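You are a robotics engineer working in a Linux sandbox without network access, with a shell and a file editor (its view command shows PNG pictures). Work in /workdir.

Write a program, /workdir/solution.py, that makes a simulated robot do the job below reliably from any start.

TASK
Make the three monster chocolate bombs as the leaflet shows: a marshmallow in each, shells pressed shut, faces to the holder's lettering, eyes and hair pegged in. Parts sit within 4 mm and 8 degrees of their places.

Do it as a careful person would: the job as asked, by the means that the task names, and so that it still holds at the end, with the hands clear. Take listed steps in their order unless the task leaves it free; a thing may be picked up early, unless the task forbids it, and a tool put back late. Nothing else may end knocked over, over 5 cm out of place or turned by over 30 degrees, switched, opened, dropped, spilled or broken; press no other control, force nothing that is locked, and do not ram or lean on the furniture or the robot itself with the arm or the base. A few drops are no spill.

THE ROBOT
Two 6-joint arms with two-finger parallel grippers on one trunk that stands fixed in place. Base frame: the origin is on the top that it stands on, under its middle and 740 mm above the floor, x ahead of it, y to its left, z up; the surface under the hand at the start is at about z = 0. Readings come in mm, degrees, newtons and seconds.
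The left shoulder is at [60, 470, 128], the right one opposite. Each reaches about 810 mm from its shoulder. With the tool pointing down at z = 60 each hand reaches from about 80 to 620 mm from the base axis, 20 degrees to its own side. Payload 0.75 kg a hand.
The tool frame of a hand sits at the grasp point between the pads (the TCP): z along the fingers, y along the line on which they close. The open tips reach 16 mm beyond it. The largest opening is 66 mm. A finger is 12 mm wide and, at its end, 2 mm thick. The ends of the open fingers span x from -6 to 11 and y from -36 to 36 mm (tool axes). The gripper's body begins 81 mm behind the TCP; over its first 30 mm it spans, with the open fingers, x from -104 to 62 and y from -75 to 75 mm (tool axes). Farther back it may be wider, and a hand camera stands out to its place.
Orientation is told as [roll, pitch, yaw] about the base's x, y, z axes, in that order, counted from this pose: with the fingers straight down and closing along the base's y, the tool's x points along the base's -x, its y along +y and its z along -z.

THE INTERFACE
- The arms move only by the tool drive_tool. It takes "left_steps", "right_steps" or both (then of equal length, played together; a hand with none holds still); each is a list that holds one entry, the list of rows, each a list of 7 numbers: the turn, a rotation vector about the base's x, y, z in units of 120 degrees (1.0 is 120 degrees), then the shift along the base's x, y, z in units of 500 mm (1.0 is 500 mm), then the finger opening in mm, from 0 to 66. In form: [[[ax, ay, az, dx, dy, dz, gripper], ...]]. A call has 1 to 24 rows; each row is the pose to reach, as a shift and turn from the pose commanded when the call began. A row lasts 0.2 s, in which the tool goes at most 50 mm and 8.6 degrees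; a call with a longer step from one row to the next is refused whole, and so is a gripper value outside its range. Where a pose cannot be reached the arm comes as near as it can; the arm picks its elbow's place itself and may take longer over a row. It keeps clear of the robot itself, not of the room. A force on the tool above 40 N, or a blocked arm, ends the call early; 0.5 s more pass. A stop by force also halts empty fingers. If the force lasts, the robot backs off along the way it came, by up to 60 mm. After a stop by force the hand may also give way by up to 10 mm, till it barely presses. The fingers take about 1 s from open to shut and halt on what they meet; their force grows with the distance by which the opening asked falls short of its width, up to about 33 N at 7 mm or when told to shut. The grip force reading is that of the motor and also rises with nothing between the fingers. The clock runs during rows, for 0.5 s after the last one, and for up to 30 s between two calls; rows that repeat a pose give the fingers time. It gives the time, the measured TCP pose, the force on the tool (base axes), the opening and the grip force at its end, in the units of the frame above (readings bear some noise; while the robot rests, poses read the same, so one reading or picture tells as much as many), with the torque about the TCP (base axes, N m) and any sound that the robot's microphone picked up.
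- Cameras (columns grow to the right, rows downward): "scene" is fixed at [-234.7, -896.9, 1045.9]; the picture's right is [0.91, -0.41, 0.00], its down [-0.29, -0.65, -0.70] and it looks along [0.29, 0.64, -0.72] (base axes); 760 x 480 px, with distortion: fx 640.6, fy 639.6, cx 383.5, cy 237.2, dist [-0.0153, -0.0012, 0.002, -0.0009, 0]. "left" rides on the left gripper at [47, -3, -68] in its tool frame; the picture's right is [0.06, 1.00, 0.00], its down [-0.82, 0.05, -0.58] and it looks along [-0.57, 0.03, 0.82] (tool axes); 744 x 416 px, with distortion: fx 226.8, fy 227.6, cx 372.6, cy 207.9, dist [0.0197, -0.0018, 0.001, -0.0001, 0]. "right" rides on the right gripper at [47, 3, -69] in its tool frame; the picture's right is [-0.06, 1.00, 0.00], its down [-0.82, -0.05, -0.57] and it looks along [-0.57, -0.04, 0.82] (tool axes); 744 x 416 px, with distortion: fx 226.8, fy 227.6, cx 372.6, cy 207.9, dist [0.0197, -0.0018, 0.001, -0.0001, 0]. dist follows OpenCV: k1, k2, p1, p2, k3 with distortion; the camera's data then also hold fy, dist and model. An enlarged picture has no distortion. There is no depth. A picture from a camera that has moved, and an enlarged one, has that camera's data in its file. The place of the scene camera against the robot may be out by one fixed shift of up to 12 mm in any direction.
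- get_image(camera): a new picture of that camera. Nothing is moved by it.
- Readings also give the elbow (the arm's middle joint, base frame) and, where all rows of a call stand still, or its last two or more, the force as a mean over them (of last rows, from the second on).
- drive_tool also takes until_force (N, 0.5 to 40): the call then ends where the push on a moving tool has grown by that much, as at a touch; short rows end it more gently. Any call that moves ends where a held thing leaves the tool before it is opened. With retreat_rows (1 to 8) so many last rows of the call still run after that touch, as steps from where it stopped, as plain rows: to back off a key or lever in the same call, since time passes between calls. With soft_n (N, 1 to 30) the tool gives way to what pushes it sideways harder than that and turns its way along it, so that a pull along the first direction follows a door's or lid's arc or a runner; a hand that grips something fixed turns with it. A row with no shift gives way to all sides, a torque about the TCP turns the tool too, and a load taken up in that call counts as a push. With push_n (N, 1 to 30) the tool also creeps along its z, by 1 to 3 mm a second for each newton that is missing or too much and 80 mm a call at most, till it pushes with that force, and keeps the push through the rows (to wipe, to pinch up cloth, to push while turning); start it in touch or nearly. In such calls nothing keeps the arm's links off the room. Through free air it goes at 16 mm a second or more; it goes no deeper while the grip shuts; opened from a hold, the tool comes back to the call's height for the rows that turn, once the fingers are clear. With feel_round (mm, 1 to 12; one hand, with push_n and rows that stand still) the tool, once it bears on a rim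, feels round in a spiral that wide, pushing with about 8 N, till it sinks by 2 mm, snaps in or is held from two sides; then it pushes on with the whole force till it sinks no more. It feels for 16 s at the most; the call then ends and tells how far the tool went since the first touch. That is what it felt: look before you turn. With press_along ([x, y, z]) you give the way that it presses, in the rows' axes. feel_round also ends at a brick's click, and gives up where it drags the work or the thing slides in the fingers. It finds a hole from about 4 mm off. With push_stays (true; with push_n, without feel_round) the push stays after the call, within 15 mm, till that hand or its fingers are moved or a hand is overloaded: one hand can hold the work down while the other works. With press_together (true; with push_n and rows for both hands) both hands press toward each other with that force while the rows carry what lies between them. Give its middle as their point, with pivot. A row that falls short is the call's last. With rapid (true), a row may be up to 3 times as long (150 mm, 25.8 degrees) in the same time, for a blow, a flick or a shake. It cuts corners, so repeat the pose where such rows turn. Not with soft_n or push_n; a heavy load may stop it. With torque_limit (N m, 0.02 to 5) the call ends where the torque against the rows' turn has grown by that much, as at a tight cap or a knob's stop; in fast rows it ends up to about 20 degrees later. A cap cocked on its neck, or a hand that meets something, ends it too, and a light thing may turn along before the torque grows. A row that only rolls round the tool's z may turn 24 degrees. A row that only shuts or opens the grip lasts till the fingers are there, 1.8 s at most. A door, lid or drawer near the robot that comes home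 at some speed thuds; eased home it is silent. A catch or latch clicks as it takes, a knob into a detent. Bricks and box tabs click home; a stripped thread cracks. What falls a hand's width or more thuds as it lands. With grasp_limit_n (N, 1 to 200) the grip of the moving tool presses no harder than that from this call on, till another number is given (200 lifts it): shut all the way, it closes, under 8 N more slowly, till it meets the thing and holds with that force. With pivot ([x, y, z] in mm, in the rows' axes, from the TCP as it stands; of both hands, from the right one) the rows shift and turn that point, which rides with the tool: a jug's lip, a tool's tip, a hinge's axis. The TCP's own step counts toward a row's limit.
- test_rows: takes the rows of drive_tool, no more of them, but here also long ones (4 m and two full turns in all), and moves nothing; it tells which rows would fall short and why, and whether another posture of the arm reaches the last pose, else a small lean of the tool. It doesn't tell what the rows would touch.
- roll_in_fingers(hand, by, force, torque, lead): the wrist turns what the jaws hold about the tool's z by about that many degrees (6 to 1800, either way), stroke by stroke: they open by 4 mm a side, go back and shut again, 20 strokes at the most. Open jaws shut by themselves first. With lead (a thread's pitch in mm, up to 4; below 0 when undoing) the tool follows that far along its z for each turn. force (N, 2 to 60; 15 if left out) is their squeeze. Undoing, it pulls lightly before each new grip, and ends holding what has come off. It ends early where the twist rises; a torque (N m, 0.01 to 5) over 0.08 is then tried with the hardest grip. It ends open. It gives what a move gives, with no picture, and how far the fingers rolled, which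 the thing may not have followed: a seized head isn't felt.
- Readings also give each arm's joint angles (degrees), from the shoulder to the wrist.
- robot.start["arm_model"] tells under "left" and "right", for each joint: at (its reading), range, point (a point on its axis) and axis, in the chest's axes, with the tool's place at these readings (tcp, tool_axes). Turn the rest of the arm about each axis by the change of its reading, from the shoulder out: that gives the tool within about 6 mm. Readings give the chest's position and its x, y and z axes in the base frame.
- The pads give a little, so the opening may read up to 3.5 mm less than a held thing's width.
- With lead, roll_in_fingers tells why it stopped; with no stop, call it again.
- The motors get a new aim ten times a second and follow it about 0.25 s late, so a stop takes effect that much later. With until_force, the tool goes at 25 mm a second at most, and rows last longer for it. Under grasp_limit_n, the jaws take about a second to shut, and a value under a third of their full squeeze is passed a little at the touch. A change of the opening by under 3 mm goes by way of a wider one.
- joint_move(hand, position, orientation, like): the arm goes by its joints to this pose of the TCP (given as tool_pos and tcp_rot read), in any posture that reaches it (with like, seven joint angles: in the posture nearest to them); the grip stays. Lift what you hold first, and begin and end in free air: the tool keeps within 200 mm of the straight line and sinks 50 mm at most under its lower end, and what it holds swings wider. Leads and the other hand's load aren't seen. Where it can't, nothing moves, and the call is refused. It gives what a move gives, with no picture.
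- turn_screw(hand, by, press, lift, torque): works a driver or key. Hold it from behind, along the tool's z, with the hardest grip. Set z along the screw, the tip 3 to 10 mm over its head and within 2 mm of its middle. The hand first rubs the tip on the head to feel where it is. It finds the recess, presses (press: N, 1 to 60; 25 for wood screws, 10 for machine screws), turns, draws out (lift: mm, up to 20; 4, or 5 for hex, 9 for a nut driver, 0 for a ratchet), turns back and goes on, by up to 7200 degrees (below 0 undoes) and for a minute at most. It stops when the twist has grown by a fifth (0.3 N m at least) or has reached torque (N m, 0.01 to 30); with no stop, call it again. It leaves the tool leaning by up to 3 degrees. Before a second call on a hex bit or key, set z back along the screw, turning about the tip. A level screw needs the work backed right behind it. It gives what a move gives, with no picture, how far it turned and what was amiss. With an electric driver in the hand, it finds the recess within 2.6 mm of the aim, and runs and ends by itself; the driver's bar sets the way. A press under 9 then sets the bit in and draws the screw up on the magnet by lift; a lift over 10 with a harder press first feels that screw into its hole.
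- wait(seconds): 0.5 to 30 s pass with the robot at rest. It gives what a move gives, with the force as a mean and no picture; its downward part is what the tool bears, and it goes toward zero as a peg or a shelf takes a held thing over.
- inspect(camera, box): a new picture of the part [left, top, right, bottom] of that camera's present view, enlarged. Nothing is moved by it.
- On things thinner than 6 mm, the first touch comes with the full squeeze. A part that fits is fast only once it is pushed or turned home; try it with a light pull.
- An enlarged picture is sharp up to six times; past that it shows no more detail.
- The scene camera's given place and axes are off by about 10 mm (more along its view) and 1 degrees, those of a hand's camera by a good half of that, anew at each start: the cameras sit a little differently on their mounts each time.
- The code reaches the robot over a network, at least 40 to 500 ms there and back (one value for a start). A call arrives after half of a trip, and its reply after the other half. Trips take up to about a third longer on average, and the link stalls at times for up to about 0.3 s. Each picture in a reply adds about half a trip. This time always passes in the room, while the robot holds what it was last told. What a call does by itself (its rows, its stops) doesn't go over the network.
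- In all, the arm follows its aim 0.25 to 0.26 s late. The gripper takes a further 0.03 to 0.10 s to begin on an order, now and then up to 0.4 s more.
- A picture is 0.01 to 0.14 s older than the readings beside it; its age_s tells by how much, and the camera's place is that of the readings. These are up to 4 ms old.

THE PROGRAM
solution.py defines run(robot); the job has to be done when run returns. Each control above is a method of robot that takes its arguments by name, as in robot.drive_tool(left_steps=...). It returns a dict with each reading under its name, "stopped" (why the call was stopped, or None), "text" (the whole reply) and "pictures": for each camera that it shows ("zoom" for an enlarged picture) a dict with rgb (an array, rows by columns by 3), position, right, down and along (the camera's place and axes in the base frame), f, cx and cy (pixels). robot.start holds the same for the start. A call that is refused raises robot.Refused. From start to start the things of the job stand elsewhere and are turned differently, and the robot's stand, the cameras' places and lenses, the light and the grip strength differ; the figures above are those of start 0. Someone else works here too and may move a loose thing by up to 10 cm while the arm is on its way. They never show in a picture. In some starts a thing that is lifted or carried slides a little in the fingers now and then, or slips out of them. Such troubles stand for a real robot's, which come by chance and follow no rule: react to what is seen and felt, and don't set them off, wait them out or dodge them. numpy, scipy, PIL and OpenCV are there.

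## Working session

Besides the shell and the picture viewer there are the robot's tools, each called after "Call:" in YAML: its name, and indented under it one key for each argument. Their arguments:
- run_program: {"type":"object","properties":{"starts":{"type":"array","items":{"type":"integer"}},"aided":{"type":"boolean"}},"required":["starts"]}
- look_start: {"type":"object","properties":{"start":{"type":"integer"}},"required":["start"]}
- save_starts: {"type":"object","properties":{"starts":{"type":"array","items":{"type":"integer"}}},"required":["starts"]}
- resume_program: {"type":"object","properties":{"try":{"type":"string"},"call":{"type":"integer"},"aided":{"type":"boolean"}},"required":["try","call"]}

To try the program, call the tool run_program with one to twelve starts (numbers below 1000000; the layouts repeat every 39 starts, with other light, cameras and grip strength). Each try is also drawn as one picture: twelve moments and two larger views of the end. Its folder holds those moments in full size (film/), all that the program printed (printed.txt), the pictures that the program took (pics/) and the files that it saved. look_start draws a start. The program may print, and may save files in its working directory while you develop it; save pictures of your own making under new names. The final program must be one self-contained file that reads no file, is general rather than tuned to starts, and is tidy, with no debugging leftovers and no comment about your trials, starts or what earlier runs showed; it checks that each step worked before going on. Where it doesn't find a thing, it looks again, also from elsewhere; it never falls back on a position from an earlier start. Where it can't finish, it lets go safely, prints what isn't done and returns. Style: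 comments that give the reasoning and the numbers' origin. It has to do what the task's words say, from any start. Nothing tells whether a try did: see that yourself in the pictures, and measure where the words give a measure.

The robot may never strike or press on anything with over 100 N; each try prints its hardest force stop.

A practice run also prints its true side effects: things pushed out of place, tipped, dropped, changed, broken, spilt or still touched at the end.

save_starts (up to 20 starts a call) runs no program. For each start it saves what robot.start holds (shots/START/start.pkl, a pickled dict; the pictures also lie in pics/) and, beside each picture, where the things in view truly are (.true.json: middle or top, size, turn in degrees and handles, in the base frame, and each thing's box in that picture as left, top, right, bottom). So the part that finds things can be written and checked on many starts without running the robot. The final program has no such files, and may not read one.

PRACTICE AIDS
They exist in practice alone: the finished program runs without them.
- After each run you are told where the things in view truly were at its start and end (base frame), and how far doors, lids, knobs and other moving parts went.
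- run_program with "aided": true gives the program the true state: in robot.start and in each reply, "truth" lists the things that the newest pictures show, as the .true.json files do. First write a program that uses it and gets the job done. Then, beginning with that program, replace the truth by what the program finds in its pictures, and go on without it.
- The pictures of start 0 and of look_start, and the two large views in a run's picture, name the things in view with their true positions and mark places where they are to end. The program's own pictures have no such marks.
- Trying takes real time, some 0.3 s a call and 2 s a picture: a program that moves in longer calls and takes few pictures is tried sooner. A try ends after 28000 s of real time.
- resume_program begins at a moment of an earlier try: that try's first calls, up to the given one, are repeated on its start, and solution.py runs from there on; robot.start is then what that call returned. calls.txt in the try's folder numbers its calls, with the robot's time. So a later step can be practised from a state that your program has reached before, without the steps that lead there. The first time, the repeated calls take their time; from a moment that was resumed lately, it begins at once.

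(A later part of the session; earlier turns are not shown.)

```bash
cd /workdir && cat src/h_plan.py src/i_scout.py
```

```text
# ---------------------------------------------------------------- planning

# The hand as points in the tool frame, from the given sizes and from pictures of it.
HAND_BODY = np.concatenate([
    grid([-33, 33], np.linspace(-75, 75, 13), [-75]), grid([-33, 33], [-75, 75], [-103]),
    grid([41, 62], np.linspace(-24, 24, 5), [-76]), grid([62], [-24, 0, 24], [-88, -100]),
    grid([-55, -68, -80, -92], np.linspace(-24, 24, 5), [-97]), grid([-104], np.linspace(-24, 24, 5), [-108, -128, -148]),
    lathe((45, -150), (45, -200), (45, -240), count=8)])
# The fingertips reach this far past the axis of a part; the hand waits this far above its work.
OVERSHOOT, HOVER = 3.0, 32.0
# No loose part stands taller than this, wherever someone may have put it.
CRUISE = 62.0
LEANS = np.arange(-180, 180, 7.5)


def finger_points(gap):
    sections = np.array([finger_section(back, gap) for back in (0, 2.5, 5, 8, 12, 17, 23, 30, 39, 50, 62)])
    finger = np.concatenate([sections, (sections[:, :2] + sections[:, 2:]) / 2], 1).reshape(-1, 3)
    return np.r_[finger, finger * [1, -1, 1]]


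def grasps(kind, spins):
    """Tool poses in a part's frame that close across its axis, by spin about it and lean to it."""
    spin, lean = grid(spins, LEANS).T
    height = np.interp(abs(lean), [0, 45, 90, 135, 180], kind.grip)
    return shift(height[:, None] * Z) @ downward(spin, lean) @ shift(OVERSHOOT * Z - TIP)


def strain(arm, q):
    """A cost that grows as a posture nears the joints' limits, or the last 25 mm of the arm's reach."""
    leeway = arm.leeway(q)
    return np.where(leeway > 0, (np.maximum(20 - leeway, 0) / 12) ** 2 + np.maximum(48 - q[..., 2], 0) / 12, np.inf)


def working_costs(world, arm, tools, opening, part):
    """How awkward it is to come straight down to each tool pose; infinite where it cannot be done."""
    lean = angle(axis_of(tools), -Z)
    costs = np.where((lean < (72 if part.kind.rights_at else 56)) & (abs(tools[:, 2, 1]) < 0.21), (lean / 40) ** 2, np.inf)
    able = np.isfinite(costs)
    costs[able] += np.maximum(*(strain(arm, arm.solve(shift(up * Z) @ tools[able])) for up in (0, HOVER)))
    for T in world.mishaps:
        costs += 2 * (norm(place(tools) - place(T)) < 12) * (angle(tools[:, :3, 0], T[:3, 0]) < 25)
    for points, rises, least, ample in ((HAND_BODY, [0, 20, 40], 4, 16), (finger_points(opening), [0, 7], 0.3, 3.5)):
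        able = np.isfinite(costs)
        room = np.min([world.clearance(apply(tools[able], points) + up * Z, [part]).min(1) for up in rises], 0)
        costs[able] += np.where(room > least, 4 * (np.maximum(ample - room, 0) / (ample - least)) ** 2, np.inf)
    return costs


class Seat:
    """A place for a part of one kind, fixed to a slab or to the part in another seat.

    The part first meets its base entry mm above the seat, and is pushed home with this force.
    """

    def __init__(self, world, kind, base, offset, entry=0.0, force=0.0):
        self.world, self.kind, self.base, self.offset = world, kind, base, offset
        self.entry, self.force, self.part = entry, force, None

    @property
    def pose(self):
        return (self.base.part.pose if isinstance(self.base, Seat) else self.world.slabs[self.base]) @ self.offset

    def holds(self, part):
        """Whether a part sits here as it should, with a margin on the task's 4 mm and 8 degrees."""
        off = place(part.pose) - place(self.pose)
        # A marshmallow is the same either way up; shells are centred by what they sit in.
        if part.kind is MARSHMALLOWS:
            return norm((part.centre - place(self.pose))[:2]) < 2.5 and abs(axis_of(part.pose)[2]) > 0.996
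        return norm(off[:2]) < 4 and abs(off[2]) < 4.5 and angle(axis_of(part.pose), Z) < 6

    def take(self, part):
        """Count a part as seated. A round one takes the seat's axes, for what is built on it."""
        if not part.kind.faced:
            part.pose = shift((part.centre - place(self.pose)) * [1, 1, 0]) @ self.pose
        self.part = part


def level_spins(pose, step=15):
    """Spins about a part's axis, beginning with one at which the fingers close on the level."""
    return np.arange(0, 360, step) + heading(pose[2, :3])


def opening_for(kind, letting_go=False):
    return min(kind.width + (5.5 if letting_go else 10), OPEN)


def resting_places(world, arms, part, tilts):
    """Seats where a part can be put down at these tilts, to be taken in another way or by the other hand."""
    kind, mat = part.kind, world.slabs[MAT]
    points = apply(mat, grid(np.arange(-125, 126, 25), np.arange(-350, 351, 25), [0]))
    room = world.clearance(points[:, None] + ring(kind.width / 2 + 14, 14, 12), [part]).min(1)
    points = points[(room > 12) & (world.floor(points) == MAT_TOP) & (world.clearance(points + 14 * Z, [part]) > 12)]
    reaches = np.array([norm((points - place(arm.base))[:, :2]) for arm in arms])
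    # Wanted: a place well within each arm's reach, and places that both can reach; all with room around.
    chosen, roomy = [], world.clearance(points[:, None] + ring(75, 30, 12), [part]).mean(1)
    for wish in (abs(reaches[0] - 380), abs(reaches[1] - 380), abs(reaches[1] - 450), reaches.max(0), reaches.max(0)):
        apart = np.min([norm(points - other) for other in chosen] + [np.full(len(points), 99)], 0)
        chosen.append(points[np.argmin(wish - 9 * roomy + 0.1 * norm(points - part.centre) + 999 * (apart < 60))])
    seats = [Seat(world, kind, MAT, inverse(mat) @ lying(kind, point, tilt, yaw)) for point in chosen for tilt in tilts
             for yaw in (np.arange(0, 360, 45) if tilt % 180 or kind.faced else [0])]
    if kind.pegged:
        holes = BOARD_HOLES[world.clearance(apply(world.slabs[BOARD], BOARD_HOLES + 14 * Z), [part]) > 12]
        seats += [Seat(world, kind, BOARD, shift(hole - PEG_LENGTH * Z), PEG_LENGTH, TOUCH) for hole in holes[::2]]
    return seats


Leg = namedtuple('Leg', 'cost part arm grasp seat')


def first_leg(world, arms, part, goal, detours):
    """The first pick and place on the cheapest way to the goal, by way of resting places if allowed.

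    A grasp stays the same from pick to place. A round part may turn about its axis meanwhile,
    so only its lean must suit both ends; a face must also keep its spin, while a marshmallow
    may even swap ends. The way of an overturned shell ends where it can fall upright.
    """
    kind = part.kind

    def table(pose, opening, sighted):
        tools = pose @ grasps(kind, level_spins(part.pose if kind.faced else pose))
        costs = np.array([working_costs(world, arm, tools, opening, part) for arm in arms])
        # A flat line of sight confuses a thing's height with its place.
        sight = angle(apply(tools, [place(arms[0].mount)])[:, 0] - place(tools), Z)
        costs += sighted * (np.maximum(sight - 38, 0) / 22) ** 2
        return costs.reshape(len(arms), -1, len(LEANS))

    def shared(costs):
        if kind is MARSHMALLOWS:
            costs = np.minimum(costs, np.roll(costs, len(LEANS) // 2, -1))
        return costs if kind.faced else costs.min(1, keepdims=True)

    goals = resting_places(world, arms, part, kind.rights_at - np.array([0, 15])) if kind.rights_at else [goal]
    steady = [tilt for tilt in kind.rests if tilt in ((90,) if kind.pegged else (0, 90, 180))]
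    seats = goals + (resting_places(world, arms, part, steady) if detours else [])
    ends = np.array([shared(table(seat.pose, opening_for(kind, seat is goal), seat is goal)) for seat in seats])
    flat = ends.reshape(len(seats), -1)
    # Every further pick and place costs as much as one rather awkward grasp.
    between = np.array([(flat + row).min(1) for row in flat]) + 4
    onward = np.array([angle(axis_of(seat.pose), Z) / 15 * (seat is not goal) if seat in goals else np.inf for seat in seats])
    for _ in range(3):
        onward = np.minimum(onward, (between + onward).min(1))
    totals = table(part.pose, opening_for(kind), bool(kind.rights_at)) + ends + onward[:, None, None, None]
    seat, arm, spin, lean = np.unravel_index(totals.argmin(), totals.shape)
    return Leg(totals.min(), part, arms[arm], grasps(kind, level_spins(part.pose))[spin * len(LEANS) + lean], seats[seat])


def raised(arm, q, height):
    """The posture with the hand so much higher; beyond its reach the shoulder alone lifts it."""
    higher = arm.solve(shift(height * Z) @ arm.forward(q))
    return higher if arm.leeway(higher) > 0 else q - np.eye(6)[1] * height / 9


def home(arm):
    """Folded up on its own side, out of the other arm's way."""
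    return arm.solve(shift(place(arm.base) + [230, 0, 92]) @ downward(0))


def way_to(world, arm, goal, gap, load, part):
    """Postures that take the hand, and the load (points in the tool frame), to goal as low as is safe."""
    points = np.r_[HAND_BODY, finger_points(gap), load]
    ends = np.array([arm.joints, goal])
    tools = arm.forward(ends)
    lows = apply(tools, points)[..., 2].min(1)
    far = norm(np.diff(place(tools), axis=0))[0] > 70 or norm(rotation_between(*tools)) > 30
    rooms = world.clearance(apply(tools, points), [part]).min(1)
    for via in ([], [home(arm)]):
        for height in [0] * (not far) + [CRUISE + up for up in (0, 20, 40, 70, 100)]:
            first, last = (raised(arm, q, max(height - low, 0)) for q, low in zip(ends, lows))
            way = [ends[0], first, *via, last, goal]
            path = arm.forward(np.concatenate([np.linspace(a, b, 6 + int(abs(a - b).max() / 1.5)) for a, b in zip(way, way[1:])]))
            swept = apply(path, points)
            # Near its ends a way cannot have more room than they have; elsewhere it keeps 10 mm.
            away = norm((place(path)[:, None] - place(tools))[..., :2])
            needed = np.minimum((np.minimum(0.7 * rooms, rooms - 2) + 0.06 * away).min(1), 10)
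            if (world.clearance(swept, [part]).min(1) > needed).all() and swept[..., 2].min() > min(*lows, CRUISE) - 8:
                return way[1:]
    raise Trouble(f'there is no free way for the {arm.hand} hand')


def vantage(world, arms, point, slant, earlier=(), distance=200):
    """An arm and posture whose camera sees a point between its open fingers, slant degrees off the vertical.

    Good ones are close by, have a free line of sight and differ from the earlier views.
    """
    yaw, pitch, extra = grid(np.arange(0, 360, 15), [0, -12, -24, 12], [0, -10, -22]).T
    bearing = slant + extra + pitch
    sight = axis_of(downward(yaw, -(slant + extra)))
    cameras = point - distance * sight
    costs = np.where((bearing > 5) & (bearing < 55), abs(pitch) / 40 - extra / 6, np.inf)
    line = point - sight[:, None] * np.arange(14, 120, 6)[:, None]
    costs += np.maximum(8 - world.clearance(line).min(1), 0) / 2
    for other in [spot.point for spot in world.spots] + [thing.centre for thing in world.parts]:
        if 9 < norm(other - point) < 70:
            costs += np.maximum(20 - norm(np.cross(other - point, sight)), 0) / 4
    for view in earlier:
        costs += np.maximum(70 - abs(wrap(yaw - heading(point - place(view.pose)))), 0) / 10
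    options = []
    for arm in arms:
        tools = shift(cameras) @ downward(yaw, pitch) @ shift(-place(arm.mount))
        q = arm.solve(tools)
        total = costs + strain(arm, q) + np.nan_to_num(abs(q - arm.joints) @ [3, 1, 1, 1, 1, 0.7]) / 150
        able = np.flatnonzero(np.isfinite(total))
        hand = apply(tools[able], np.r_[HAND_BODY, finger_points(OPEN)])
        safe = (world.clearance(hand).min(1) > 18) & (hand[..., 2].min(1) > CRUISE)
        options += [(total[k], arm, q[k]) for k in able[safe]]
    if not options:
        raise Trouble(f'there is no place from which to look at {point.round()}')
    return min(options, key=lambda option: option[0])[1:]


# ---------------------------------------------------------------- looking round

# Survey poses of each arm: bearing from straight ahead toward the middle, reach, height, pitch, spin.
# Together they show all the table that the arms can reach, from well above everything on it.
SURVEY = [(70, 490, 200, 0, 0), (80, 350, 215, 5, 0), (75, 210, 215, 10, 0), (15, 210, 215, 10, 0),
          (40, 320, 215, 0, 0), (5, 370, 215, 0, 0), (38, 450, 200, -8, 0), (50, 380, 180, -30, -30)]
# Views of the holder from unlike postures tell the joints' errors apart: spin, pitch.
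HOLDER_VIEWS = [(0, 0), (-85, -5), (85, 5), (0, -30), (40, 20), (-150, 20)]
WANTED = {kind: {EYES: 6, TUFTS: 3, MARSHMALLOWS: 3}.get(kind, 1) for kind in KINDS}


class Scout:
    """Moves the hands about and keeps the knowledge of the room up to date."""

    def __init__(self, robot):
        self.robot, self.world = robot, World()
        self.arms = [Arm(robot, 'left'), Arm(robot, 'right')]
        self.held, self.rounds, self.sought = None, 0, KINDS

    def other(self, arm):
        return self.arms[1 - self.arms.index(arm)]

    def parked(self, arm):
        return abs(arm.joints - home(arm)).max() < 8

    def park(self, arm):
        if self.parked(arm):
            return
        if LEAFLET in self.world.slabs:
            arm.drive(way_to(self.world, arm, home(arm), arm.gap, np.zeros((0, 3)), None))
        else:
            arm.drive([home(arm)])

    def travel(self, arm, goal, opening=None, part=None):
        """Take a hand to a posture, the other one being out of the way. part is no obstacle."""
        self.park(self.other(arm))
        load = apply(self.held.hold, self.held.kind.bounds) if self.held else np.zeros((0, 3))
        for _ in range(4):
            arm.drive(way_to(self.world, arm, goal, max(arm.gap, opening or 0), load, part), opening, 0.7 if self.held else 1.0)
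            if norm(arm.miss(arm.forward(goal))) < 20:
                return
        raise Trouble(f'the {arm.hand} arm does not follow its aim')

    def rise(self, arm, height=HOVER):
        """Go straight up, slowly at first, while the fingers are still beside something."""
        start = arm.joints
        arm.drive([raised(arm, start, height * share) for share in (0.3, 0.6, 1)], pace=0.3)

    def look(self, arm, points=None):
        """A new view from this hand; with points, enlarged to just hold them."""
        if points is None:
            return View(self.robot.get_image(camera=arm.hand)['pictures'][arm.hand], arm)
        lens = arm.lens
        size = np.array(lens['rgb'].shape[1::-1])
        local = apply(inverse(arm.pose @ arm.mount), points)
        pixels = local[:, :2] / np.maximum(local[:, 2:], 10) * lens['f'] + [lens['cx'], lens['cy']]
        half = size / 2 * np.clip((np.ptp(pixels, axis=0) / size).max(), 1 / 6, 1)
        middle = np.clip((pixels.min(0) + pixels.max(0)) / 2, half, size - half)
        frame = [int(round(edge)) for edge in (*(middle - half), *(middle + half))]
        return View(self.robot.inspect(camera=arm.hand, box=frame)['pictures']['zoom'], arm)

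    def look_from(self, point, slant, earlier, points=None, distance=200):
        """Take a free hand to where it sees a point well, and look."""
        arm, posture = vantage(self.world, self.arms, point, slant, earlier, distance)
        self.travel(arm, posture, OPEN)
        return self.look(arm, points)

    def look_at_fingers(self, arm):
        views = []
        for opening in (16, OPEN):
            arm.grip(opening)
            views.append(self.look(arm, apply(arm.pose, grid([-22, 30], [-62, 62], [12]))))
        return views

    def scan(self, arm):
        """Wide views of this arm's side of the table, from somewhat other places in each round."""
        self.park(self.other(arm))
        for bearing, reach, height, pitch, spin in np.array(SURVEY) - [9 * (self.rounds % 3), 0, 0, 0, 0]:
            above = place(arm.base) * [1, 1, 0] + reach * turn(Z, arm.side * bearing)[:3, 0] + height * Z
            goal = arm.solve(shift(above) @ downward(arm.side * (bearing + spin), pitch))
            if LEAFLET in self.world.slabs:
                self.travel(arm, goal, OPEN)
            else:
                arm.drive([goal], OPEN)
            yield self.look(arm)

    def circle_holder(self, arm, centre):
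        self.park(self.other(arm))
        outward, views = unit((centre - place(arm.base)) * [1, 1, 0]), []
        for spin, pitch in HOLDER_VIEWS:
            turned = downward(heading(outward) + arm.side * spin, pitch)
            camera = turned @ arm.mount
            # 210 mm off, with the holder in the upper part of the picture, clear of the fingers.
            above = centre - 210 * unit(axis_of(camera) - 0.35 * camera[:3, 1]) - place(camera)
            postures = arm.solve(shift(above - np.arange(30, 200, 20)[:, None] * outward) @ turned)
            for q in postures[arm.leeway(postures) > 0][:1]:
                arm.drive([raised(arm, arm.joints, 30), raised(arm, q, 30), q])
                views.append(self.look(arm))
        return views

    def calibrate(self):
        """Find the cameras' mounts, the arms' errors and the slabs. Returns the wide views taken."""
        views, slabs = [], self.world.slabs
        for arm in self.arms:
            fingers, agreement = [], 0
            for view in self.scan(arm):
                views.append(view)
                # What lies behind the dark fingers may mislead, so they must match before two grounds.
                if agreement < 0.7:
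                    fingers = fingers[-2:] + self.look_at_fingers(arm)
                    agreement = find_mount(arm, fingers) * (len(fingers) > 2)
        for view in views:
            view.locate()
        poses = flat_poses(shift([300, 0, MAT_TOP + HOLDER.size[2]]), [np.arange(-150, 151, 12), np.arange(-264, 265, 12)],
                           np.arange(0, 180, 7.5))
        guess = poses[np.argmax(sum(np.maximum(holder_score(view, poses), 0) ** 2 for view in views))]
        # The cases repeat, so that guess can be one case off; the plate's outline tells.
        holder = max(guess @ shift(CASES[[1, 0, 2]]), key=lambda T: sum(bool(match_holder(view, T)) for view in views))
        for arm in self.arms[::-1]:
            views += self.circle_holder(arm, place(holder))
        matches = [(HOLDER, edges) for edges in (match_holder(view, holder) for view in views) if edges]
        if any(sum(edges.view.arm is arm for _, edges in matches) < 3 for arm in self.arms):
            raise Trouble('the holder is not to be found')
        slabs[HOLDER] = holder
        for reach in (20, 6, 2):
            adjust(self.arms, slabs, matches, reach)
        tighten(self.arms, slabs, views, (3, 2))
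        few, fine = views[::2], [np.arange(-10, 11, 2.5)] * 2
        mat, _ = search(MAT, shift([300, 0, MAT_TOP]), few, [np.arange(-90, 91, 10)] * 2, np.arange(-12, 13, 2), 8)
        slabs[MAT], _ = search(MAT, mat, few, fine, np.arange(-2, 2.1, 0.5), 2.5)
        board, _ = search(BOARD, slabs[MAT] @ shift(BOARD.size[2] * Z), few,
                          [np.arange(-120, 121, 10), np.arange(-340, 341, 10)], np.arange(-90, 90, 10), 8)
        slabs[BOARD], _ = search(BOARD, board, few, fine, grid([0, 90], np.arange(-9, 10, 3)).sum(1), 2.5)
        tighten(self.arms, slabs, views, (6, 4, 2.5, 1.5))
        slabs[LEAFLET], _ = search(LEAFLET, slabs[MAT] @ shift([MAT.size[0] / 2, 0, -6]) @ LEAFLET_LEAN, few,
                                   [np.arange(0, 81, 4), np.arange(-100, 101, 4)], [-3, 0, 3], 4)
        slabs[HOLDER] = lettering_forward(slabs[HOLDER], views)
        return views

    def examine(self, spot):
        """Look closely at a spot, and note the part that is there, if any."""
        shell, views = spot.family in COLOURS, []
        kinds = [kind for kind in self.sought if kind.family == spot.family and (self.missing(kind.stands_for) or not shell)]
        frame = spot.point + grid(*[np.array([-1, 1]) * (32 if shell else 17)] * 3)
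        for _ in range(3):
            # Only a slanting view shows which way up a tuft is; a face shows best from above.
            views.append(self.look_from(spot.point, 25 if shell else 54, views, frame))
            for other in self.world.parts:
                if other.kind.width < 30 and 11 < norm(other.centre - spot.point) < 35:
                    views[-1].hide(apply(other.pose, other.kind.shape.points), 0.5)
            results = identify(kinds, spot.point, views, self.world)
            merit, kind, pose = results[0]
            rivals = [other for other, sort, T in results if sort is not kind or angle(axis_of(T), axis_of(pose)) > 20]
            good = merit > -0.2
            if good and merit > max(rivals + [-1]) + 0.15 / len(views) and (merit > -0.08 or len(views) > 1):
                break
            if merit < -0.35 and len(views) > 1:
                break
        part = Part(kind, pose)
        known = any(other.kind.family == kind.family and norm(part.centre - other.centre) < 0.3 * (kind.width + other.kind.width)
                    for other in self.world.parts)
        # Only a face can share its place with another part of its family.
        if good and (kind.faced or not known):
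            self.world.parts.append(part)

    def missing(self, kind):
        return max(WANTED[kind] - sum(part.kind.stands_for is kind for part in self.world.parts), 0)

    def lacking(self, family):
        return sum(self.missing(kind) for kind in KINDS if kind.family == family)

    def take_stock(self, views, near=None):
        """Examine the spots that these wide views show, till no part is lacking or no spot is left."""
        world, tried = self.world, []
        while len(tried) < (30 if near is None else 4):
            spots = [spot for spot in find_spots(views, world)
                     if all(spot.family != old.family or norm(spot.point - old.point) > 7 for old in tried)
                     and (near is None or norm((spot.point - near)[:2]) < 250)]
            world.spots = [spot for k, spot in enumerate(spots)
                           if sum(other.family == spot.family for other in spots[:k]) < self.lacking(spot.family)]
            if not world.spots:
                return
            while world.spots:
                hands = np.array([place(arm.pose) for arm in self.arms if not self.parked(arm)] or [np.zeros(3)])
                world.spots.sort(key=lambda spot: -norm(hands - spot.point).min())
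                tried.append(world.spots.pop())
                with suppress(Trouble):
                    self.examine(tried[-1])

    def views_round(self, point):
        """Wide views of a point's surroundings from three sides."""
        views = []
        for _ in range(3):
            views.append(self.look_from(point, 20, views, distance=270))
        return views

    def search_all(self):
        self.rounds += 1
        self.take_stock([view for arm in self.arms for view in self.scan(arm)])

    def find_slab(self, shape):
        """Look for a slab that someone may have moved. Returns how it has moved."""
        old = self.world.slabs[shape]
        views = self.views_round(place(old))
        T, _ = search(shape, old, views, [np.arange(-112, 113, 8)] * 2, np.arange(-40, 41, 5), 6)
        T, _ = search(shape, T, views, [np.arange(-8, 9, 2)] * 2, np.arange(-4, 5), 2.5)
        T, agreement = fit(shape, T, views, (4, 2.5, 1.5), np.array([9, 9, 0.01, 0.001, 0.001, 4]), slack=1)
        if agreement < 0.4:
            return np.eye(4)
        self.world.slabs[shape] = shift([*T[:2, 3], old[2, 3]]) @ turn(Z, heading(T[:3, 0]))
        return self.world.slabs[shape] @ inverse(old)
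```

```bash
cd /workdir && cat src/c_view.py src/d_shapes.py src/dev_log.py
```

```text
# ---------------------------------------------------------------- pictures and edges

# Channels are weighted sums of log R, G, B, so brightness and colour cast only add a constant.
LIGHT = (0.33, 0.34, 0.33)
DARK = (-0.33, -0.34, -0.33)
WHITE = (1.4, 0, -0.4)
BLUE = (-1, 0, 1)
WARM = (1, 0, -1)
TINTS = {'green': (-1, 2, -1), 'orange': WARM, 'purple': (1, -2, 1)}
# A white part is lighter than the ground where lit and darker where shaded, so any change counts.
ANY = ((0.58, 0, 0), (0, 0.58, 0), (0, 0, 0.58))


def step_between(inner, outer, channel):
    return norm(inner - outer) if channel is ANY else inner - outer


def finger_section(back, gap):
    """Corners of the +y finger's cross-section, so far behind its 9.8 x 1.4 end, in the tool frame."""
    return TIP + np.array([[x, gap / 2 + y, -back] for x in (4.9 + 0.204 * back, -4.9 - 0.363 * back)
                           for y in (0.103 * back, 1.43 + 0.444 * back)])


def sample(image, pixels, method=cv2.INTER_LINEAR):
    """Values of an image at an array of pixel positions; 0 outside it."""
    flat = np.clip(pixels, -9, 9999).astype(np.float32).reshape(-1, 2)
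    padded = np.r_[flat, np.zeros((-len(flat) % 256 + 256, 2), np.float32)].reshape(-1, 256, 2)
    values = cv2.remap(image, padded, None, method)
    return values.reshape((-1,) + image.shape[2:])[:len(flat)].reshape(pixels.shape[:-1] + image.shape[2:])


class View:
    """A hand camera's picture, free of distortion, and the place that it was taken from."""

    def __init__(self, picture, arm):
        self.rgb, self.f = picture['rgb'], picture['f']
        self.centre = np.array([picture['cx'], picture['cy']])
        self.filled = np.pad(np.ones(np.subtract(self.rgb.shape[:2], 4), np.uint8), 2)
        if 'dist' in picture:
            lens, ideal = (np.array([[self.f, 0, picture['cx']], [0, fy, picture['cy']], [0, 0, 1]])
                           for fy in (picture['fy'], self.f))
            self.rgb, self.filled = (cv2.undistort(image, lens, np.array(picture['dist']), None, ideal)
                                     for image in (self.rgb, self.filled))
        # Free fingers stand where they were told to, which is surer than their reading.
        self.arm, self.gap = arm, arm.opening if abs(arm.gap - arm.opening) < 1.2 else arm.gap
        # The camera's place tells how the arm has crept since its joints were read.
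        creep = twist_between(arm.told.forward(arm.read), camera_pose(picture) @ inverse(arm.told_mount))
        self.read = arm.read + np.linalg.lstsq(arm.told.jacobian(arm.read), creep, rcond=0.005)[0]
        self.channels = {}
        self.locate()

    def locate(self):
        """Apply the arm's present calibration, and mask what its fingers hide."""
        self.tool = self.arm.forward(self.read + self.arm.zero_error)
        self.pose = self.tool @ self.arm.mount
        self.clear = self.filled.copy()
        # Behind its taper a finger swells toward the camera.
        root = grid([-30, 21], self.gap / 2 + np.array([3, 24]), [-36])
        knuckle = grid([-30, 31], self.gap / 2 + np.array([3, 60]), [-48, -62])
        for side in (1, -1):
            for piece in (np.r_[finger_section(0, self.gap), finger_section(48, self.gap)],
                          np.r_[finger_section(40, self.gap), root], np.r_[root, knuckle]):
                self.hide(apply(self.tool, piece * [1, side, 1]), 0.5)

    def hide(self, points, margin):
        """Mask the outline of a convex thing, widened by so many mm."""
        outline = cv2.convexHull(np.clip(self.project(points), -9999, 9999).astype(np.int32))
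        cv2.fillConvexPoly(self.clear, outline, 0)
        cv2.polylines(self.clear, [outline], True, 0, int(2 * margin * self.f / 90) + 2)

    def channel(self, weights):
        if weights not in self.channels:
            smooth = cv2.GaussianBlur(self.rgb.astype(np.float32), (0, 0), 0.6 + self.f / 1500)
            self.channels[weights] = np.log(smooth + 8) @ np.float32(weights)
        return self.channels[weights]

    def local(self, points):
        return (points - place(self.pose)) @ self.pose[:3, :3]

    def project(self, points):
        local = self.local(np.asarray(points, float))
        return local[..., :2] / np.maximum(local[..., 2:], 2) * self.f + self.centre

    def sees(self, points):
        return sample(self.clear, self.project(points), cv2.INTER_NEAREST) > 0

    def values(self, weights, points):
        return sample(self.channel(weights), self.project(points))


class Edges:
    """Model points, each paired with the edge that a picture shows nearest to it.

    An edge and the camera span a plane, on which the model point ought to lie. planes holds
    their normals in the camera's frame, so a misfit comes out in mm at the thing itself.
    """

    def __init__(self, view, T, points, outward, weights, channel, reach, mask=None):
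        world = apply(T, points)
        pixels, depth = view.project(world), np.maximum(view.local(world)[:, 2], 2)
        spacing = np.maximum(reach * view.f / depth / 8, 0.5 + view.f / 2000)
        stations = np.arange(-10, 11)
        lines = pixels[:, None] + (spacing[:, None] * stations)[..., None] * outward[:, None]
        beside = (outward[:, ::-1] * [1, -1])[:, None] * (1 + view.f / 1000)
        profile = sum(sample(view.channel(channel), lines + k * beside) for k in (-1, 0, 1)) / 3
        shown = sample(view.clear if mask is None else mask, lines, cv2.INTER_NEAREST) > 0
        drop = step_between(profile[:, :-2], profile[:, 2:], channel) * shown[:, :-2] * shown[:, 2:]
        peak = (drop[:, 1:-1] >= drop[:, :-2]) & (drop[:, 1:-1] >= drop[:, 2:])
        nearness = np.exp(-0.5 * (stations[2:-2] * (spacing * depth / view.f)[:, None] / (0.7 * reach)) ** 2)
        best = np.argmax(np.sqrt(np.maximum(drop[:, 1:-1], 0)) * peak * nearness, 1)
        before, at, after = (drop[np.arange(len(best)), best + k] for k in range(3))
        offset = best - 8 + np.clip((before - after) / np.minimum(2 * (before - 2 * at + after), -1e-9), -0.5, 0.5)
        found = (pixels + (offset * spacing)[:, None] * outward - view.centre) / view.f
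        planes = np.c_[outward, -(outward * found).sum(1)]
        keep = shown[:, 8:13].all(1) & (depth > 15)
        self.view, self.points, self.planes = view, points[keep], unit(planes[keep])
        self.worth = weights[keep]
        # A step of 2 % in the channel is grain; from 8 % on it is a sure edge.
        self.weights = self.worth * np.clip((at[keep] - 0.02) / 0.06, 0, 1)

    def misfit(self, T, camera=None):
        camera = self.view.pose if camera is None else camera
        return (((apply(T, self.points) - place(camera)) @ camera[:3, :3]) * self.planes).sum(1)


def along_line(view, T, line, spacing):
    """Evenly spaced points of a model's polyline, with its left-hand normals in the picture."""
    pixels = view.project(apply(T, line))
    length = np.r_[0, np.cumsum(norm(np.diff(line, axis=0)) + 1e-9)]
    stations = np.arange(spacing / 2, length[-1], spacing)
    piece = np.searchsorted(length, stations) - 1
    points = np.array([np.interp(stations, length, column) for column in line.T]).T
    return points, unit(np.diff(pixels, axis=0))[piece][:, ::-1] * [1, -1]


class Shape:
    """A thing as convex pieces, which give its outline, and marks drawn on it.

    A mark is (polyline, channel, weight, facing): seen from where facing points, the line runs
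    clockwise round the area that is the stronger in that channel. With no facing it lies on a
    ball about the origin. A weight, and the trust in the outline, may be a function of the
    points and the camera's place.
    """

    def __init__(self, pieces, channel, spacing, marks=(), trust=1.0):
        self.pieces, self.channel, self.spacing, self.marks = pieces, channel, spacing, marks
        self.trust = trust
        self.points = np.concatenate(pieces)

    def outline(self, view, T):
        hulls = [piece[cv2.convexHull(np.float32(view.project(apply(T, piece))), returnPoints=False)[:, 0]]
                 for piece in self.pieces]
        corners = [view.project(apply(T, hull)) for hull in hulls]
        found = []
        for i, hull in enumerate(hulls):
            points, outward = along_line(view, T, np.r_[hull, hull[:1]], self.spacing)
            pixels, free = view.project(apply(T, points)), np.ones(len(points), bool)
            for other in corners[:i] + corners[i + 1:]:
                sides = unit(np.roll(other, -1, 0) - other)[:, ::-1] * [1, -1]
                free &= ((pixels[:, None] - other) * sides).sum(2).max(1) > 2
            found.append((points[free], outward[free]))
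        return [np.concatenate(part) for part in zip(*found)]

    def lines(self, view, T):
        """The edges that this view should show: points, outward normals, weights and channel."""
        eye = apply(inverse(T), [place(view.pose)])[0]
        found = [(*self.outline(view, T), self.trust, self.channel)]
        for line, channel, weight, facing in self.marks:
            spacing = min(self.spacing, norm(np.diff(line, axis=0)).sum() / 20)
            points, outward = along_line(view, T, line, spacing)
            seen = angle(points if facing is None else facing, eye - points) < 72
            if seen.any():
                found.append((points[seen], outward[seen], weight, channel))
        return [(points, outward, weight(points, eye) if callable(weight) else np.full(len(points), weight), channel)
                for points, outward, weight, channel in found]

    def edges(self, view, T, reach):
        return [Edges(view, T, *line, reach) for line in self.lines(view, T)]


def fit(shape, T, views, reaches, spread, prior=None, slack=0.0):
    """Pull pose T onto the edges in the views. Returns the pose and the share of edges that agree.

    spread is how far the pose may plausibly lie from the prior (three shifts and three turns in
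    base axes, or a 6 x 6 covariance). Each view before the last may be off by slack mm.
    """
    prior = T if prior is None else prior
    count = 6 + 3 * (len(views) - 1)
    stiffness = np.eye(count) / max(slack, 0.01) ** 2
    stiffness[:6, :6] = np.diag(1 / np.square(spread)) if np.ndim(spread) == 1 else np.linalg.inv(spread)
    offsets, agreement = np.zeros((len(views), 3)), 0.0
    for reach in reaches:
        found = [(i, edges) for i, view in enumerate(views) for edges in shape.edges(view, shift(offsets[i]) @ T, reach)]
        weights, worth = (np.concatenate([getattr(edges, name) for _, edges in found]) for name in ('weights', 'worth'))
        if weights.sum() < 6:
            return T, 0.0
        for _ in range(4):
            misfit = np.concatenate([edges.misfit(shift(offsets[i]) @ T) for i, edges in found])
            rows = []
            for i, edges in found:
                normals = edges.planes @ edges.view.pose[:3, :3].T
                rows.append(np.c_[leverage(edges.points @ T[:3, :3].T, normals), np.kron(np.eye(len(views))[i, :-1], normals)])
            J = np.concatenate(rows)
            # An edge point is good to about 0.25 mm; those far from the rest count little.
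            pull = weights / (1 + (misfit / (0.3 * reach)) ** 2) / (0.25**2 + (0.2 * reach) ** 2)
            state = np.r_[twist_between(prior, T), offsets[:-1].ravel()]
            step = -np.linalg.solve(J.T @ (J * pull[:, None]) + stiffness, J.T @ (pull * misfit) + stiffness @ state)
            T = nudged(T, step[:6])
            offsets[:-1] += step[6:].reshape(-1, 3)
        agreement = (weights / (1 + (misfit / (0.35 * reach)) ** 4)).sum() / worth.sum()
    return T, agreement



def contrast(shape, T, view, shifts, width):
    """For each shift of pose T: how strongly the picture steps across the model's edges.

    Returns the sum over the edge points in view and their count; width is the tolerance in mm.
    """
    total, count = np.zeros((2, len(shifts)))
    for points, outward, weights, channel in shape.lines(view, T):
        world = apply(T, points)
        across = outward * (width * view.f / np.maximum(view.local(world)[:, 2:], 15))
        pixels = view.project(world + shifts[:, None])
        shown = weights * np.minimum(*(sample(view.clear, pixels + k * across, cv2.INTER_NEAREST) for k in (-1, 1)))
        step = step_between(*(sample(view.channel(channel), pixels + k * across) for k in (-1, 1)), channel)
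        total, count = total + (np.tanh(step / 0.25) * shown).sum(1), count + shown.sum(1)
    return np.array([total, count])

# ---------------------------------------------------------------- the things, as measured from pictures

MAT_TOP = 12.0
SHELL = 27.5
CASE_PITCH = 85.0
# The leaflet's order, from the left as one reads the holder's lettering.
COLOURS = ('green', 'orange', 'purple')


def box(length, width, low, high):
    return grid([-length / 2, length / 2], [-width / 2, width / 2], [low, high])


def lathe(*profile, count=48, centre=(0, 0)):
    """Points of a round piece from its (radius, height) profile."""
    return np.concatenate([ring(radius, height, count, centre) for radius, height in profile])


def circle(radius, height, centre=(0, 0)):
    """A closed line round a disc that faces up."""
    points = ring(radius, height, 48, centre)[::-1]
    return np.r_[points, points[:1]]


def rectangle(length, width, height):
    return np.array([[x * length / 2, y * width / 2, height] for x, y in ((1, 1), (1, -1), (-1, -1), (-1, 1), (1, 1))])


def slab(length, width, height, channel, spacing, marks=()):
    """A flat box, matched by its top. An edge with a side wall in view is the less sure one."""
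    half = np.array([length, width]) / 2

    def trust(points, eye):
        on_edge = abs(points[:, :2]) > half - 0.01
        wall_shows = (on_edge & (np.sign(points[:, :2]) * eye[:2] > half)).any(1)
        return np.where(wall_shows, 0.15, 1.0)
    shape = Shape([box(length, width, 0, 0)], channel, spacing, marks, trust=trust)
    shape.size = np.array([length, width, height])
    return shape


# Holder: origin on top of its plate, x along the cases, the lettering on the -y side.
CASES = np.array([k * CASE_PITCH * X for k in (-1, 0, 1)])
HOLDER = slab(259.5, 99.3, 12, WARM, 7)
LETTERING = box(156, 19, 0, 0) - 41.5 * Y
BOARD_HOLES = grid([-48.2, 0, 48.2], [-42, 0, 42], [0])
BOARD = slab(137, 125.5, 13, WARM, 7, [(circle(2.5, 0, hole), DARK, 1.0, Z) for hole in BOARD_HOLES])
MAT = slab(327.3, 777.5, MAT_TOP, BLUE, 20)
# The leaflet is an A3 sheet that leans back; its origin is the middle of its lower edge.
LEAFLET_LEAN = turn(Y, -61) @ shift([148.5, 0, 0])
LEAFLET = slab(297, 420, 6, LIGHT, 12)

# Parts: z runs along the axis as in the finished bomb. The origin is the foot, for a face its equator.
PEG_LENGTH = 8.0
PEG = lathe((1.2, 0), (2.5, 2), (2.5, 8), count=16)
EYE = Shape([lathe((7.1, 8), (7.45, 8.5), (7.45, 15), (5.5, 17)), PEG], ANY, 1.0,
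            [(circle(3.5, 17.1), DARK, 1.0, Z)])


def side_on(eye):
    """0 for a tuft seen from above, where its glossy cup mirrors the ground; 1 from 45 degrees on."""
< truncated lines 292-321 >
... of a dark line on a face, as marks."""
    side = half_width * unit(np.cross(np.gradient(line, axis=0), line))
    return [(edge, DARK, weight, None) for edge in (line - side, (line + side)[::-1])]


MOUTH = on_dome(18.76 - 1.5 * np.cos(np.linspace(0, 5 * np.pi, 41)), np.linspace(11, -11, 41))
SCAR = on_dome(np.linspace(-13.9, -1.9, 9), np.linspace(-15.5, -18.5, 9))
STITCHES = [on_dome(np.linspace(x, x - 1.25, 4), np.linspace(y, y - 4.5, 4)) for x, y in ((-9.6, -14.45), (-4.55, -15.6))]


def dome(sign, height):
    return lathe(*[(np.sqrt(SHELL**2 - h**2), sign * h) for h in height * np.sin(np.radians(np.arange(0, 91, 7.5)))], count=72)


def bowl_shape(colour):
    return Shape([dome(-1, BOWL_HEIGHT) + BOWL_HEIGHT * Z], TINTS[colour], 2.5,
                 [(circle(24.5, BOWL_HEIGHT), DARK, 0.5, Z)])


def face_shape(colour):
    bosses = [lathe((5.6, 20), (5.6, z), count=24, centre=(x, y)) for x, y, z in SOCKETS]
    icing = stroke(MOUTH, 0.9, 1.0) + stroke(SCAR, 0.7, 0.6) + [mark for line in STITCHES for mark in stroke(line, 0.65, 0.15)]
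    return Shape([dome(1, SHELL), *bosses], TINTS[colour], 2.5, icing)


def hollow_shape(colour):
    """A face seen from below: the lip that fits into the bottom shell rings its dark hollow."""
    return Shape([dome(1, SHELL), lathe((22.4, 0), (22.4, -5.5))], TINTS[colour], 2.5, [(circle(20.6, -5.5)[::-1], DARK, 1.0, -Z)])


DOMES = {colour: Shape([dome(1, SHELL)], TINTS[colour], 2.5) for colour in COLOURS}


def solid(radius, low, high, centre=(0, 0), hollow=0.0, rounding=0.0):
    """An upright cylinder, tube or ball for the clearance checks."""
    inner = hollow or -radius
    return np.array([*centre, (low + high) / 2, (radius + inner) / 2, (radius - inner) / 2, (high - low) / 2, rounding])


class Kind:
    """What the program knows of one sort of part.

    family is what it looks like from afar; rests are the tilts at which it can lie. grip gives
    the height at which the fingers cross its axis when they come from above it, at 45, 90 and
    135 degrees, and from its foot; force is the squeeze. usual is the share of its edges that
    agree in a sound match.
    """

    def __init__(self, name, family, shape, width, solids, rests, grip, force):
        self.name, self.family, self.shape, self.width, self.solids = name, family, shape, width, solids
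        self.rests, self.grip, self.force = rests, grip, force
        self.stands_for, self.rights_at = self, None
        self.faced = name.endswith('face shell')
        self.pegged = shape in (EYE, TUFT)
        self.usual = 0.7 if shape is TUFT else 0.78 if self.faced else 0.85
        self.foot, self.top = min(s[2] - s[5] for s in solids), shape.points[:, 2].max()
        self.middle = (self.foot + self.top) / 2 * Z
        self.bounds = lathe((width / 2 + 2, self.foot - 1), (width / 2 + 2, self.top + 1), count=12)

    def overturned(self, shape, rests, grip, rights_at):
        """The kind that stands for this one while it lies upside down; let go at the tilt rights_at, it falls upright."""
        kind = Kind(self.name + ', upside down,', self.family, shape, self.width, self.solids, rests, grip, self.force)
        kind.stands_for, kind.rights_at, kind.usual = self, rights_at, 0.85 if self.faced else 0.95
        return kind


EYES = Kind('eye', 'white', EYE, 15, [solid(7.5, 8, 18), solid(2.5, 0, 8)],
            (0, 52, 90, 123, 180), (11.7, 13.5, 11.5, 10, 12), 30)
TUFTS = Kind('hair tuft', 'dark', TUFT, 15, [solid(7.5, 8, 23), solid(2.5, 0, 8)],
             (0, 52, 90, 180), (11.7, 13.5, 12.5, 12, 13), 30)
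MARSHMALLOWS = Kind('marshmallow', 'white', MARSHMALLOW, 22, [solid(11, 0, 20)], (0, 90), (14, 14, 10, 6, 6), 10)
BOWLS = {colour: Kind(colour + ' bottom shell', colour, bowl_shape(colour), 55,
                      [solid(SHELL, 12, BOWL_HEIGHT, hollow=24), solid(24, 0, 12, hollow=18), solid(18, 0, 6)],
                      (0, 20, 35), (21, 24, 20, 20, 20), 12) for colour in COLOURS}
FACES = {colour: Kind(colour + ' face shell', colour, face_shape(colour), 55,
                      [solid(0, 0, 0, rounding=SHELL), solid(24, -LIP, 0)] + [solid(5.7, 20, z, (x, y)) for x, y, z in SOCKETS],
                      (0,), (0.8, 3, 4, 4, 4), 12) for colour in COLOURS}
KINDS = [*BOWLS.values(), MARSHMALLOWS, *FACES.values(), EYES, TUFTS]
# A shell that has fallen may lie upside down. A face's weight acts about 14 mm above its rim, so
# it rights itself from up to 63 degrees; a bottom shell rolls upright from more than 90.
OVERTURNED = ([FACES[colour].overturned(hollow_shape(colour), (143, 180), (2,) * 5, 57) for colour in COLOURS]
              + [BOWLS[colour].overturned(bowl_shape(colour), (180,), (15, 15, 15, 15, 18), 75) for colour in COLOURS])


# ================= development only =================
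import builtins, pickle, time, traceback, os, json
np.set_printoptions(precision=2, suppress=True, linewidth=220)
class Tap:
    def __init__(s, robot):
        s.robot = robot; s.start = robot.start; s.Refused = robot.Refused; s.f = open('log.pkl', 'wb'); s.notes = open('notes.txt', 'w')
        s.n = 0; s.clock = robot.start.get('clock', 0); s.t0 = time.time(); s.truth = None; s.fit = 0; s.troubles = 0
    def say(s, *a): s.troubles += a[0] == 'TROUBLE'; builtins.print(f'[{s.n} {s.clock:.0f}s]', *a, file=s.notes, flush=True)
    def dump(s, **k): pickle.dump(dict(k, n=s.n), s.f); s.f.flush()
    def __getattr__(s, name):
        def call(**k):
            assert s.n < 1100 and s.troubles < 10, 'dev limit'
            r = getattr(s.robot, name)(**k); s.n += 1; s.clock = r.get('clock', s.clock); s.truth = r.get('truth'); s.reply = r
            if r.get('stopped'): s.say('STOPPED', r['stopped'][:200])
            more = [l for l in r.get('text', '').split('\n') if l and name == 'drive_tool' and not l.startswith(('left_', 'right_', 'chest', 'clock', 'left joints', 'right joints', 'stops so', 'truth', 'stopped', 'clock'))]
            if more: s.say('TEXT', [m[:200] for m in more])
            return r
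        return call
def desc(T): return f'{place(T).round(1)} tilt {angle(axis_of(T), Z):.1f}@{heading(axis_of(T)):.0f} yaw {heading(T[:3, 0]):.0f}'
def spy(owner, name, after=None, before=None):
    old = owner[name] if isinstance(owner, dict) else getattr(owner, name, None)
    if old is None: return
    def new(*a, **k):
        b = before(*a, **k) if before else None
        r = old(*a, **k)
        if after: after(r, b, *a, **k)
        return r
    owner.__setitem__(name, new) if isinstance(owner, dict) else setattr(owner, name, new)
ARM_KEYS = 'zero_error base mount told_mount finger_mount aim bias opening lead read gap'.split()
def state(job):
    W = job.world
    return dict(slabs={k: W.slabs.get(globals()[k]) for k in ('HOLDER', 'MAT', 'BOARD', 'LEAFLET')}, parts=[(p.kind.name, p.pose, p.shut) for p in W.parts],
                arms=[tuple(getattr(a, k) for k in ARM_KEYS) for a in job.arms], held=job.held and (W.parts.index(job.held), job.held.hold),
                seats=[s.part and W.parts.index(s.part) for s in job.seats])
def restore(job, st):
    W = job.world; KN = {k.name: k for k in KINDS + OVERTURNED}
    W.slabs.update({globals()[k]: T for k, T in st['slabs'].items()}); W.parts[:] = [Part(KN[n], T) for n, T, _ in st['parts']]
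    for p, e in zip(W.parts, st['parts']): p.shut = e[2]
    for a, vals in zip(job.arms, st['arms']): a.__dict__.update(zip(ARM_KEYS, vals))
    for s, i in zip(job.seats, st['seats']): s.part = None if i is None else W.parts[i]
def verdict(robot, say, rb):
    truth = robot.get_image(camera='scene').get('truth')
    if not truth: return
    h = next(t for t in truth if 'holder' in t['name']); H = shift([*h['centre'][:2], 0]) @ turn(Z, h['yaw']); worst = []; yaws = []
    def local(t): return apply(inverse(H), [t['centre']])[0]
    def near(name, p):
        c = [t for t in truth if name in t['name']]
        if not c: worst.append((0, 0, name + '?')); return np.array(p)
        t = min(c, key=lambda t: norm(local(t) - p)); worst.append((round(float(norm(local(t) - p)), 1), min(t.get('tilt') or 0, 180 - (t.get('tilt') or 0) if 'marsh' in name else 999), name)); return local(t)
    for colour, x in zip(COLOURS, (-85, 0, 85)):
        near(colour + ' bottom', [x, 0, 38]); near('marsh', [x, 0, 45]); a, b, c = near('eye', [x + 9.5, -4.3, 78]), near('eye', [x - 9.5, -4.3, 78]), near('tuft', [x, 13.2, 81])
        yaws.append(int(round((heading(a - b) + wrap(heading(c - (a + b) / 2) - 90)) / 2)))
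    text = f"VERDICT off {max(worst)[::2]} tilt {max(w[1] for w in worst)} yaws {yaws} unseen {sum('?' in w[2] for w in worst)} troubles {rb.troubles}"
    say(text); builtins.print(text)
real_run = run
def run(robot):
    rb = Tap(robot); say = rb.say; G = globals()
    if robot.start.get('clock', 0) > 1:
        path, n = open('/workdir/resume.txt').read().split(); f = open(f'/workdir/runs/{path}/log.pkl', 'rb'); rb.n = int(n)
        rb.start = pickle.load(f)['start']
        while True:
            e = pickle.load(f)
            if e['what'] == 'plan' and e['n'] == rb.n: break
        Job.calibrate = lambda job: restore(job, e['state']) or 1; stock = Job.take_stock
        Job.take_stock = lambda job, views, *a: views == 1 or stock(job, views, *a)
    rb.dump(what='start', start=rb.start)
    def on_look(v, b, job, arm, points=None):
        v.n = rb.n; rb.dump(what='view', hand=arm.hand, jpg=cv2.imencode('.jpg', v.rgb[..., ::-1], [1, 93, cv2.IMWRITE_JPEG_SAMPLING_FACTOR, cv2.IMWRITE_JPEG_SAMPLING_FACTOR_444])[1], f=v.f, centre=v.centre, read=v.read, gap=v.gap, zoom=points is not None, state=state(job), truth=rb.truth)
        if rb.truth and points is not None and any(s.part for s in job.seats):
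            say('      truth', *[f"{t['name'][:9]}{np.round(t['centre'], 1)} t{t.get('tilt')} y{t.get('yaw')};" for t in rb.truth if 'centre' in t and 'holder' not in t['name'] and norm(np.subtract(t['centre'], points.mean(0))[:2]) < 42])
    spy(Job, 'look', on_look)
    def on_drive(r, b, arm, postures, opening=None, pace=1.0, push=None, **k):
        rb.dump(what='drive', hand=arm.hand, before=b, goal=postures[-1] - arm.zero_error, aim=arm.aim, read=arm.read, sag=arm.sag(arm.read), pace=pace, push=push, force=arm.force, bias=arm.bias, ok=r)
        if push is not None: rb.pushes.append(f'{push}>{arm.above(arm.forward(postures[-1])):.1f}/{arm.force[2]:.0f}')
    rb.pushes = []
    spy(Arm, 'drive', on_drive, lambda arm, *a, **k: (arm.read, arm.aim))
    spy(Arm, 'nudge', lambda r, b, arm, miss: rb.dump(what='nudge', miss=miss, moved=apply(arm.pose, [TIP])[0] - b), lambda arm, miss: apply(arm.pose, [TIP])[0])
    spy(Arm, 'descend', lambda r, b, arm, T, *a, **k: say('   descend', rb.n - b, 'miss', arm.miss(T).round(1), 'rot', norm(rotation_between(arm.pose, T)).round(1), 'F', arm.force.round(0), *rb.pushes), lambda *a, **k: (rb.pushes.clear(), rb.n)[1])
    spy(Arm, 'bear_down', lambda r, b, arm, T, f: say('   bear', f, 'miss', arm.miss(T).round(1), 'gap', arm.gap, *rb.pushes, 'SNAP' * arm.snapped), lambda *a, **k: rb.pushes.clear())
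    spy(G, 'covered', lambda r, b, seat, view: say('   covered', seat.kind.name, r))
    spy(G, 'upright_in', lambda r, b, seat, view: r or say('   upright', seat.kind.name, r))
    spy(Arm, 'grip', lambda r, b, arm, o, **k: o or say('   grip', arm.gap))
    spy(G, 'find_mount', lambda r, b, arm, v: say('mount', arm.hand, round(r, 2), place(arm.mount) - place(arm.told_mount)))
    spy(Job, 'calibrate', lambda r, b, job: say('calibrated', [a.zero_error for a in job.arms], *[desc(T) for T in job.world.slabs.values()]))
    spy(G, 'find_spots', lambda r, b, *a, **k: say('spots', *[f'{s.family}{s.point[:2].astype(int)}{s.strength:.2f}' for s in r]))
    def on_id(r, b, kinds, point, views, *a):
        family = kinds[0].family
        say(' id', family, point.round(), len(views), *[f'{k.name}/{angle(axis_of(T), Z):.0f}:{s + k.usual:.2f}' for s, k, T in r[:3]]); rb.dump(what='identify', family=family, point=point, views=[v.n for v in views], result=[(s, k.name, T) for s, k, T in r])
    spy(G, 'identify', on_id)
    spy(Job, 'examine', lambda r, b, job, spot: [say('  ->', r.kind.name, r.centre.round(1), desc(r.pose).split('] ')[1]) for r in job.world.parts[b:]], lambda job, spot: len(job.world.parts))
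    def on_fit(r, b, shape, T, views, *a, **k):
        rb.fit = r[1]; rb.last = r[0]
        if shape in (HOLDER, BOARD) and (len(views) > 1 or views[0].f > 240): say('   slab', round(r[1], 2), 'moved', twist_between(T, r[0]).round(1)); rb.dump(what='slab', kind='HOLDER' if shape is HOLDER else 'BOARD', prior=T, pose=r[0], view=views[0].n, score=r[1])
    spy(G, 'fit', on_fit)
    def on_refit(r, b, kind, T, view, *a, **k):
        names = [f.name for f in traceback.extract_stack()]
        if 'check_hold' not in names: log_fit('follow' if 'follow' in names else 'base', kind, T, *r, view)
        else: rb.holds.append(r)
    def log_fit(who, kind, T, found, score, view, more=''):
        say('  ', who, kind.name[:12], round(score, 2), 'ok' if sound(kind, score) else 'BAD', more, 'moved', twist_between(T, found).round(1), desc(found)); rb.dump(what=who, kind=kind.name, prior=T, pose=found, view=view.n, score=score)
    spy(G, 'refit', on_refit); rb.holds = []
    def on_hold(r, b, part, view):
        T, s = min(rb.holds, key=lambda h: abs(h[0] - view.tool @ part.hold).sum()) if r else max(rb.holds, key=lambda h: h[1])
        log_fit('hold', part.kind, view.tool @ b, T, s, view, f'gap {view.gap}' + (f' first {rb.holds[0][1]:.2f}' if len(rb.holds) > 1 else '')); rb.holds.clear()
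    spy(G, 'check_hold', on_hold, lambda part, view: part.hold)
    def on_plan(leg, b, job, goal):
        T = leg.part.pose @ leg.grasp
        say('PLAN', goal.kind.name, leg.part.centre.round(), f'tilt {angle(axis_of(leg.part.pose), Z):.0f} cost {leg.cost:.1f}', leg.arm.hand, f'lean {angle(axis_of(T), -Z):.0f}', 'to goal' if leg.seat is goal else 'via', desc(leg.seat.pose), f'{time.process_time() - b:.1f}s')
    spy(Job, 'plan', on_plan, lambda job, goal: (rb.dump(what='plan', state=state(job)), time.process_time())[1])
    G['print'] = lambda *a: (say('TROUBLE' if a[0] == 'Trouble:' else 'RESULT', *[str(x)[:170] + (' CRASH ' + traceback.format_exc()[-700:] if isinstance(x, ValueError) else '') for x in a[a[0] == 'Trouble:':]]), a[0] == 'Trouble:' or builtins.print(a[0][:90]))
    for name in ('put_back', 'search_all', 'find_slab', 'settle_doubt', 'straighten', 'recheck'): spy(Job, name, None, lambda *a, name=name: say('DO', name))
    if 'experiment' in G: experiment(rb)
    try:
        real_run(rb)
    except Exception:
        say('CRASH', traceback.format_exc()[-900:]); builtins.print('CRASH', traceback.format_exc()[-100:])
    try: verdict(robot, say, rb)
    except Exception: say('VERDICT failed', traceback.format_exc()[-300:])
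    say('END', f'{time.time() - rb.t0:.0f}s real, {time.process_time():.0f}s cpu')
```

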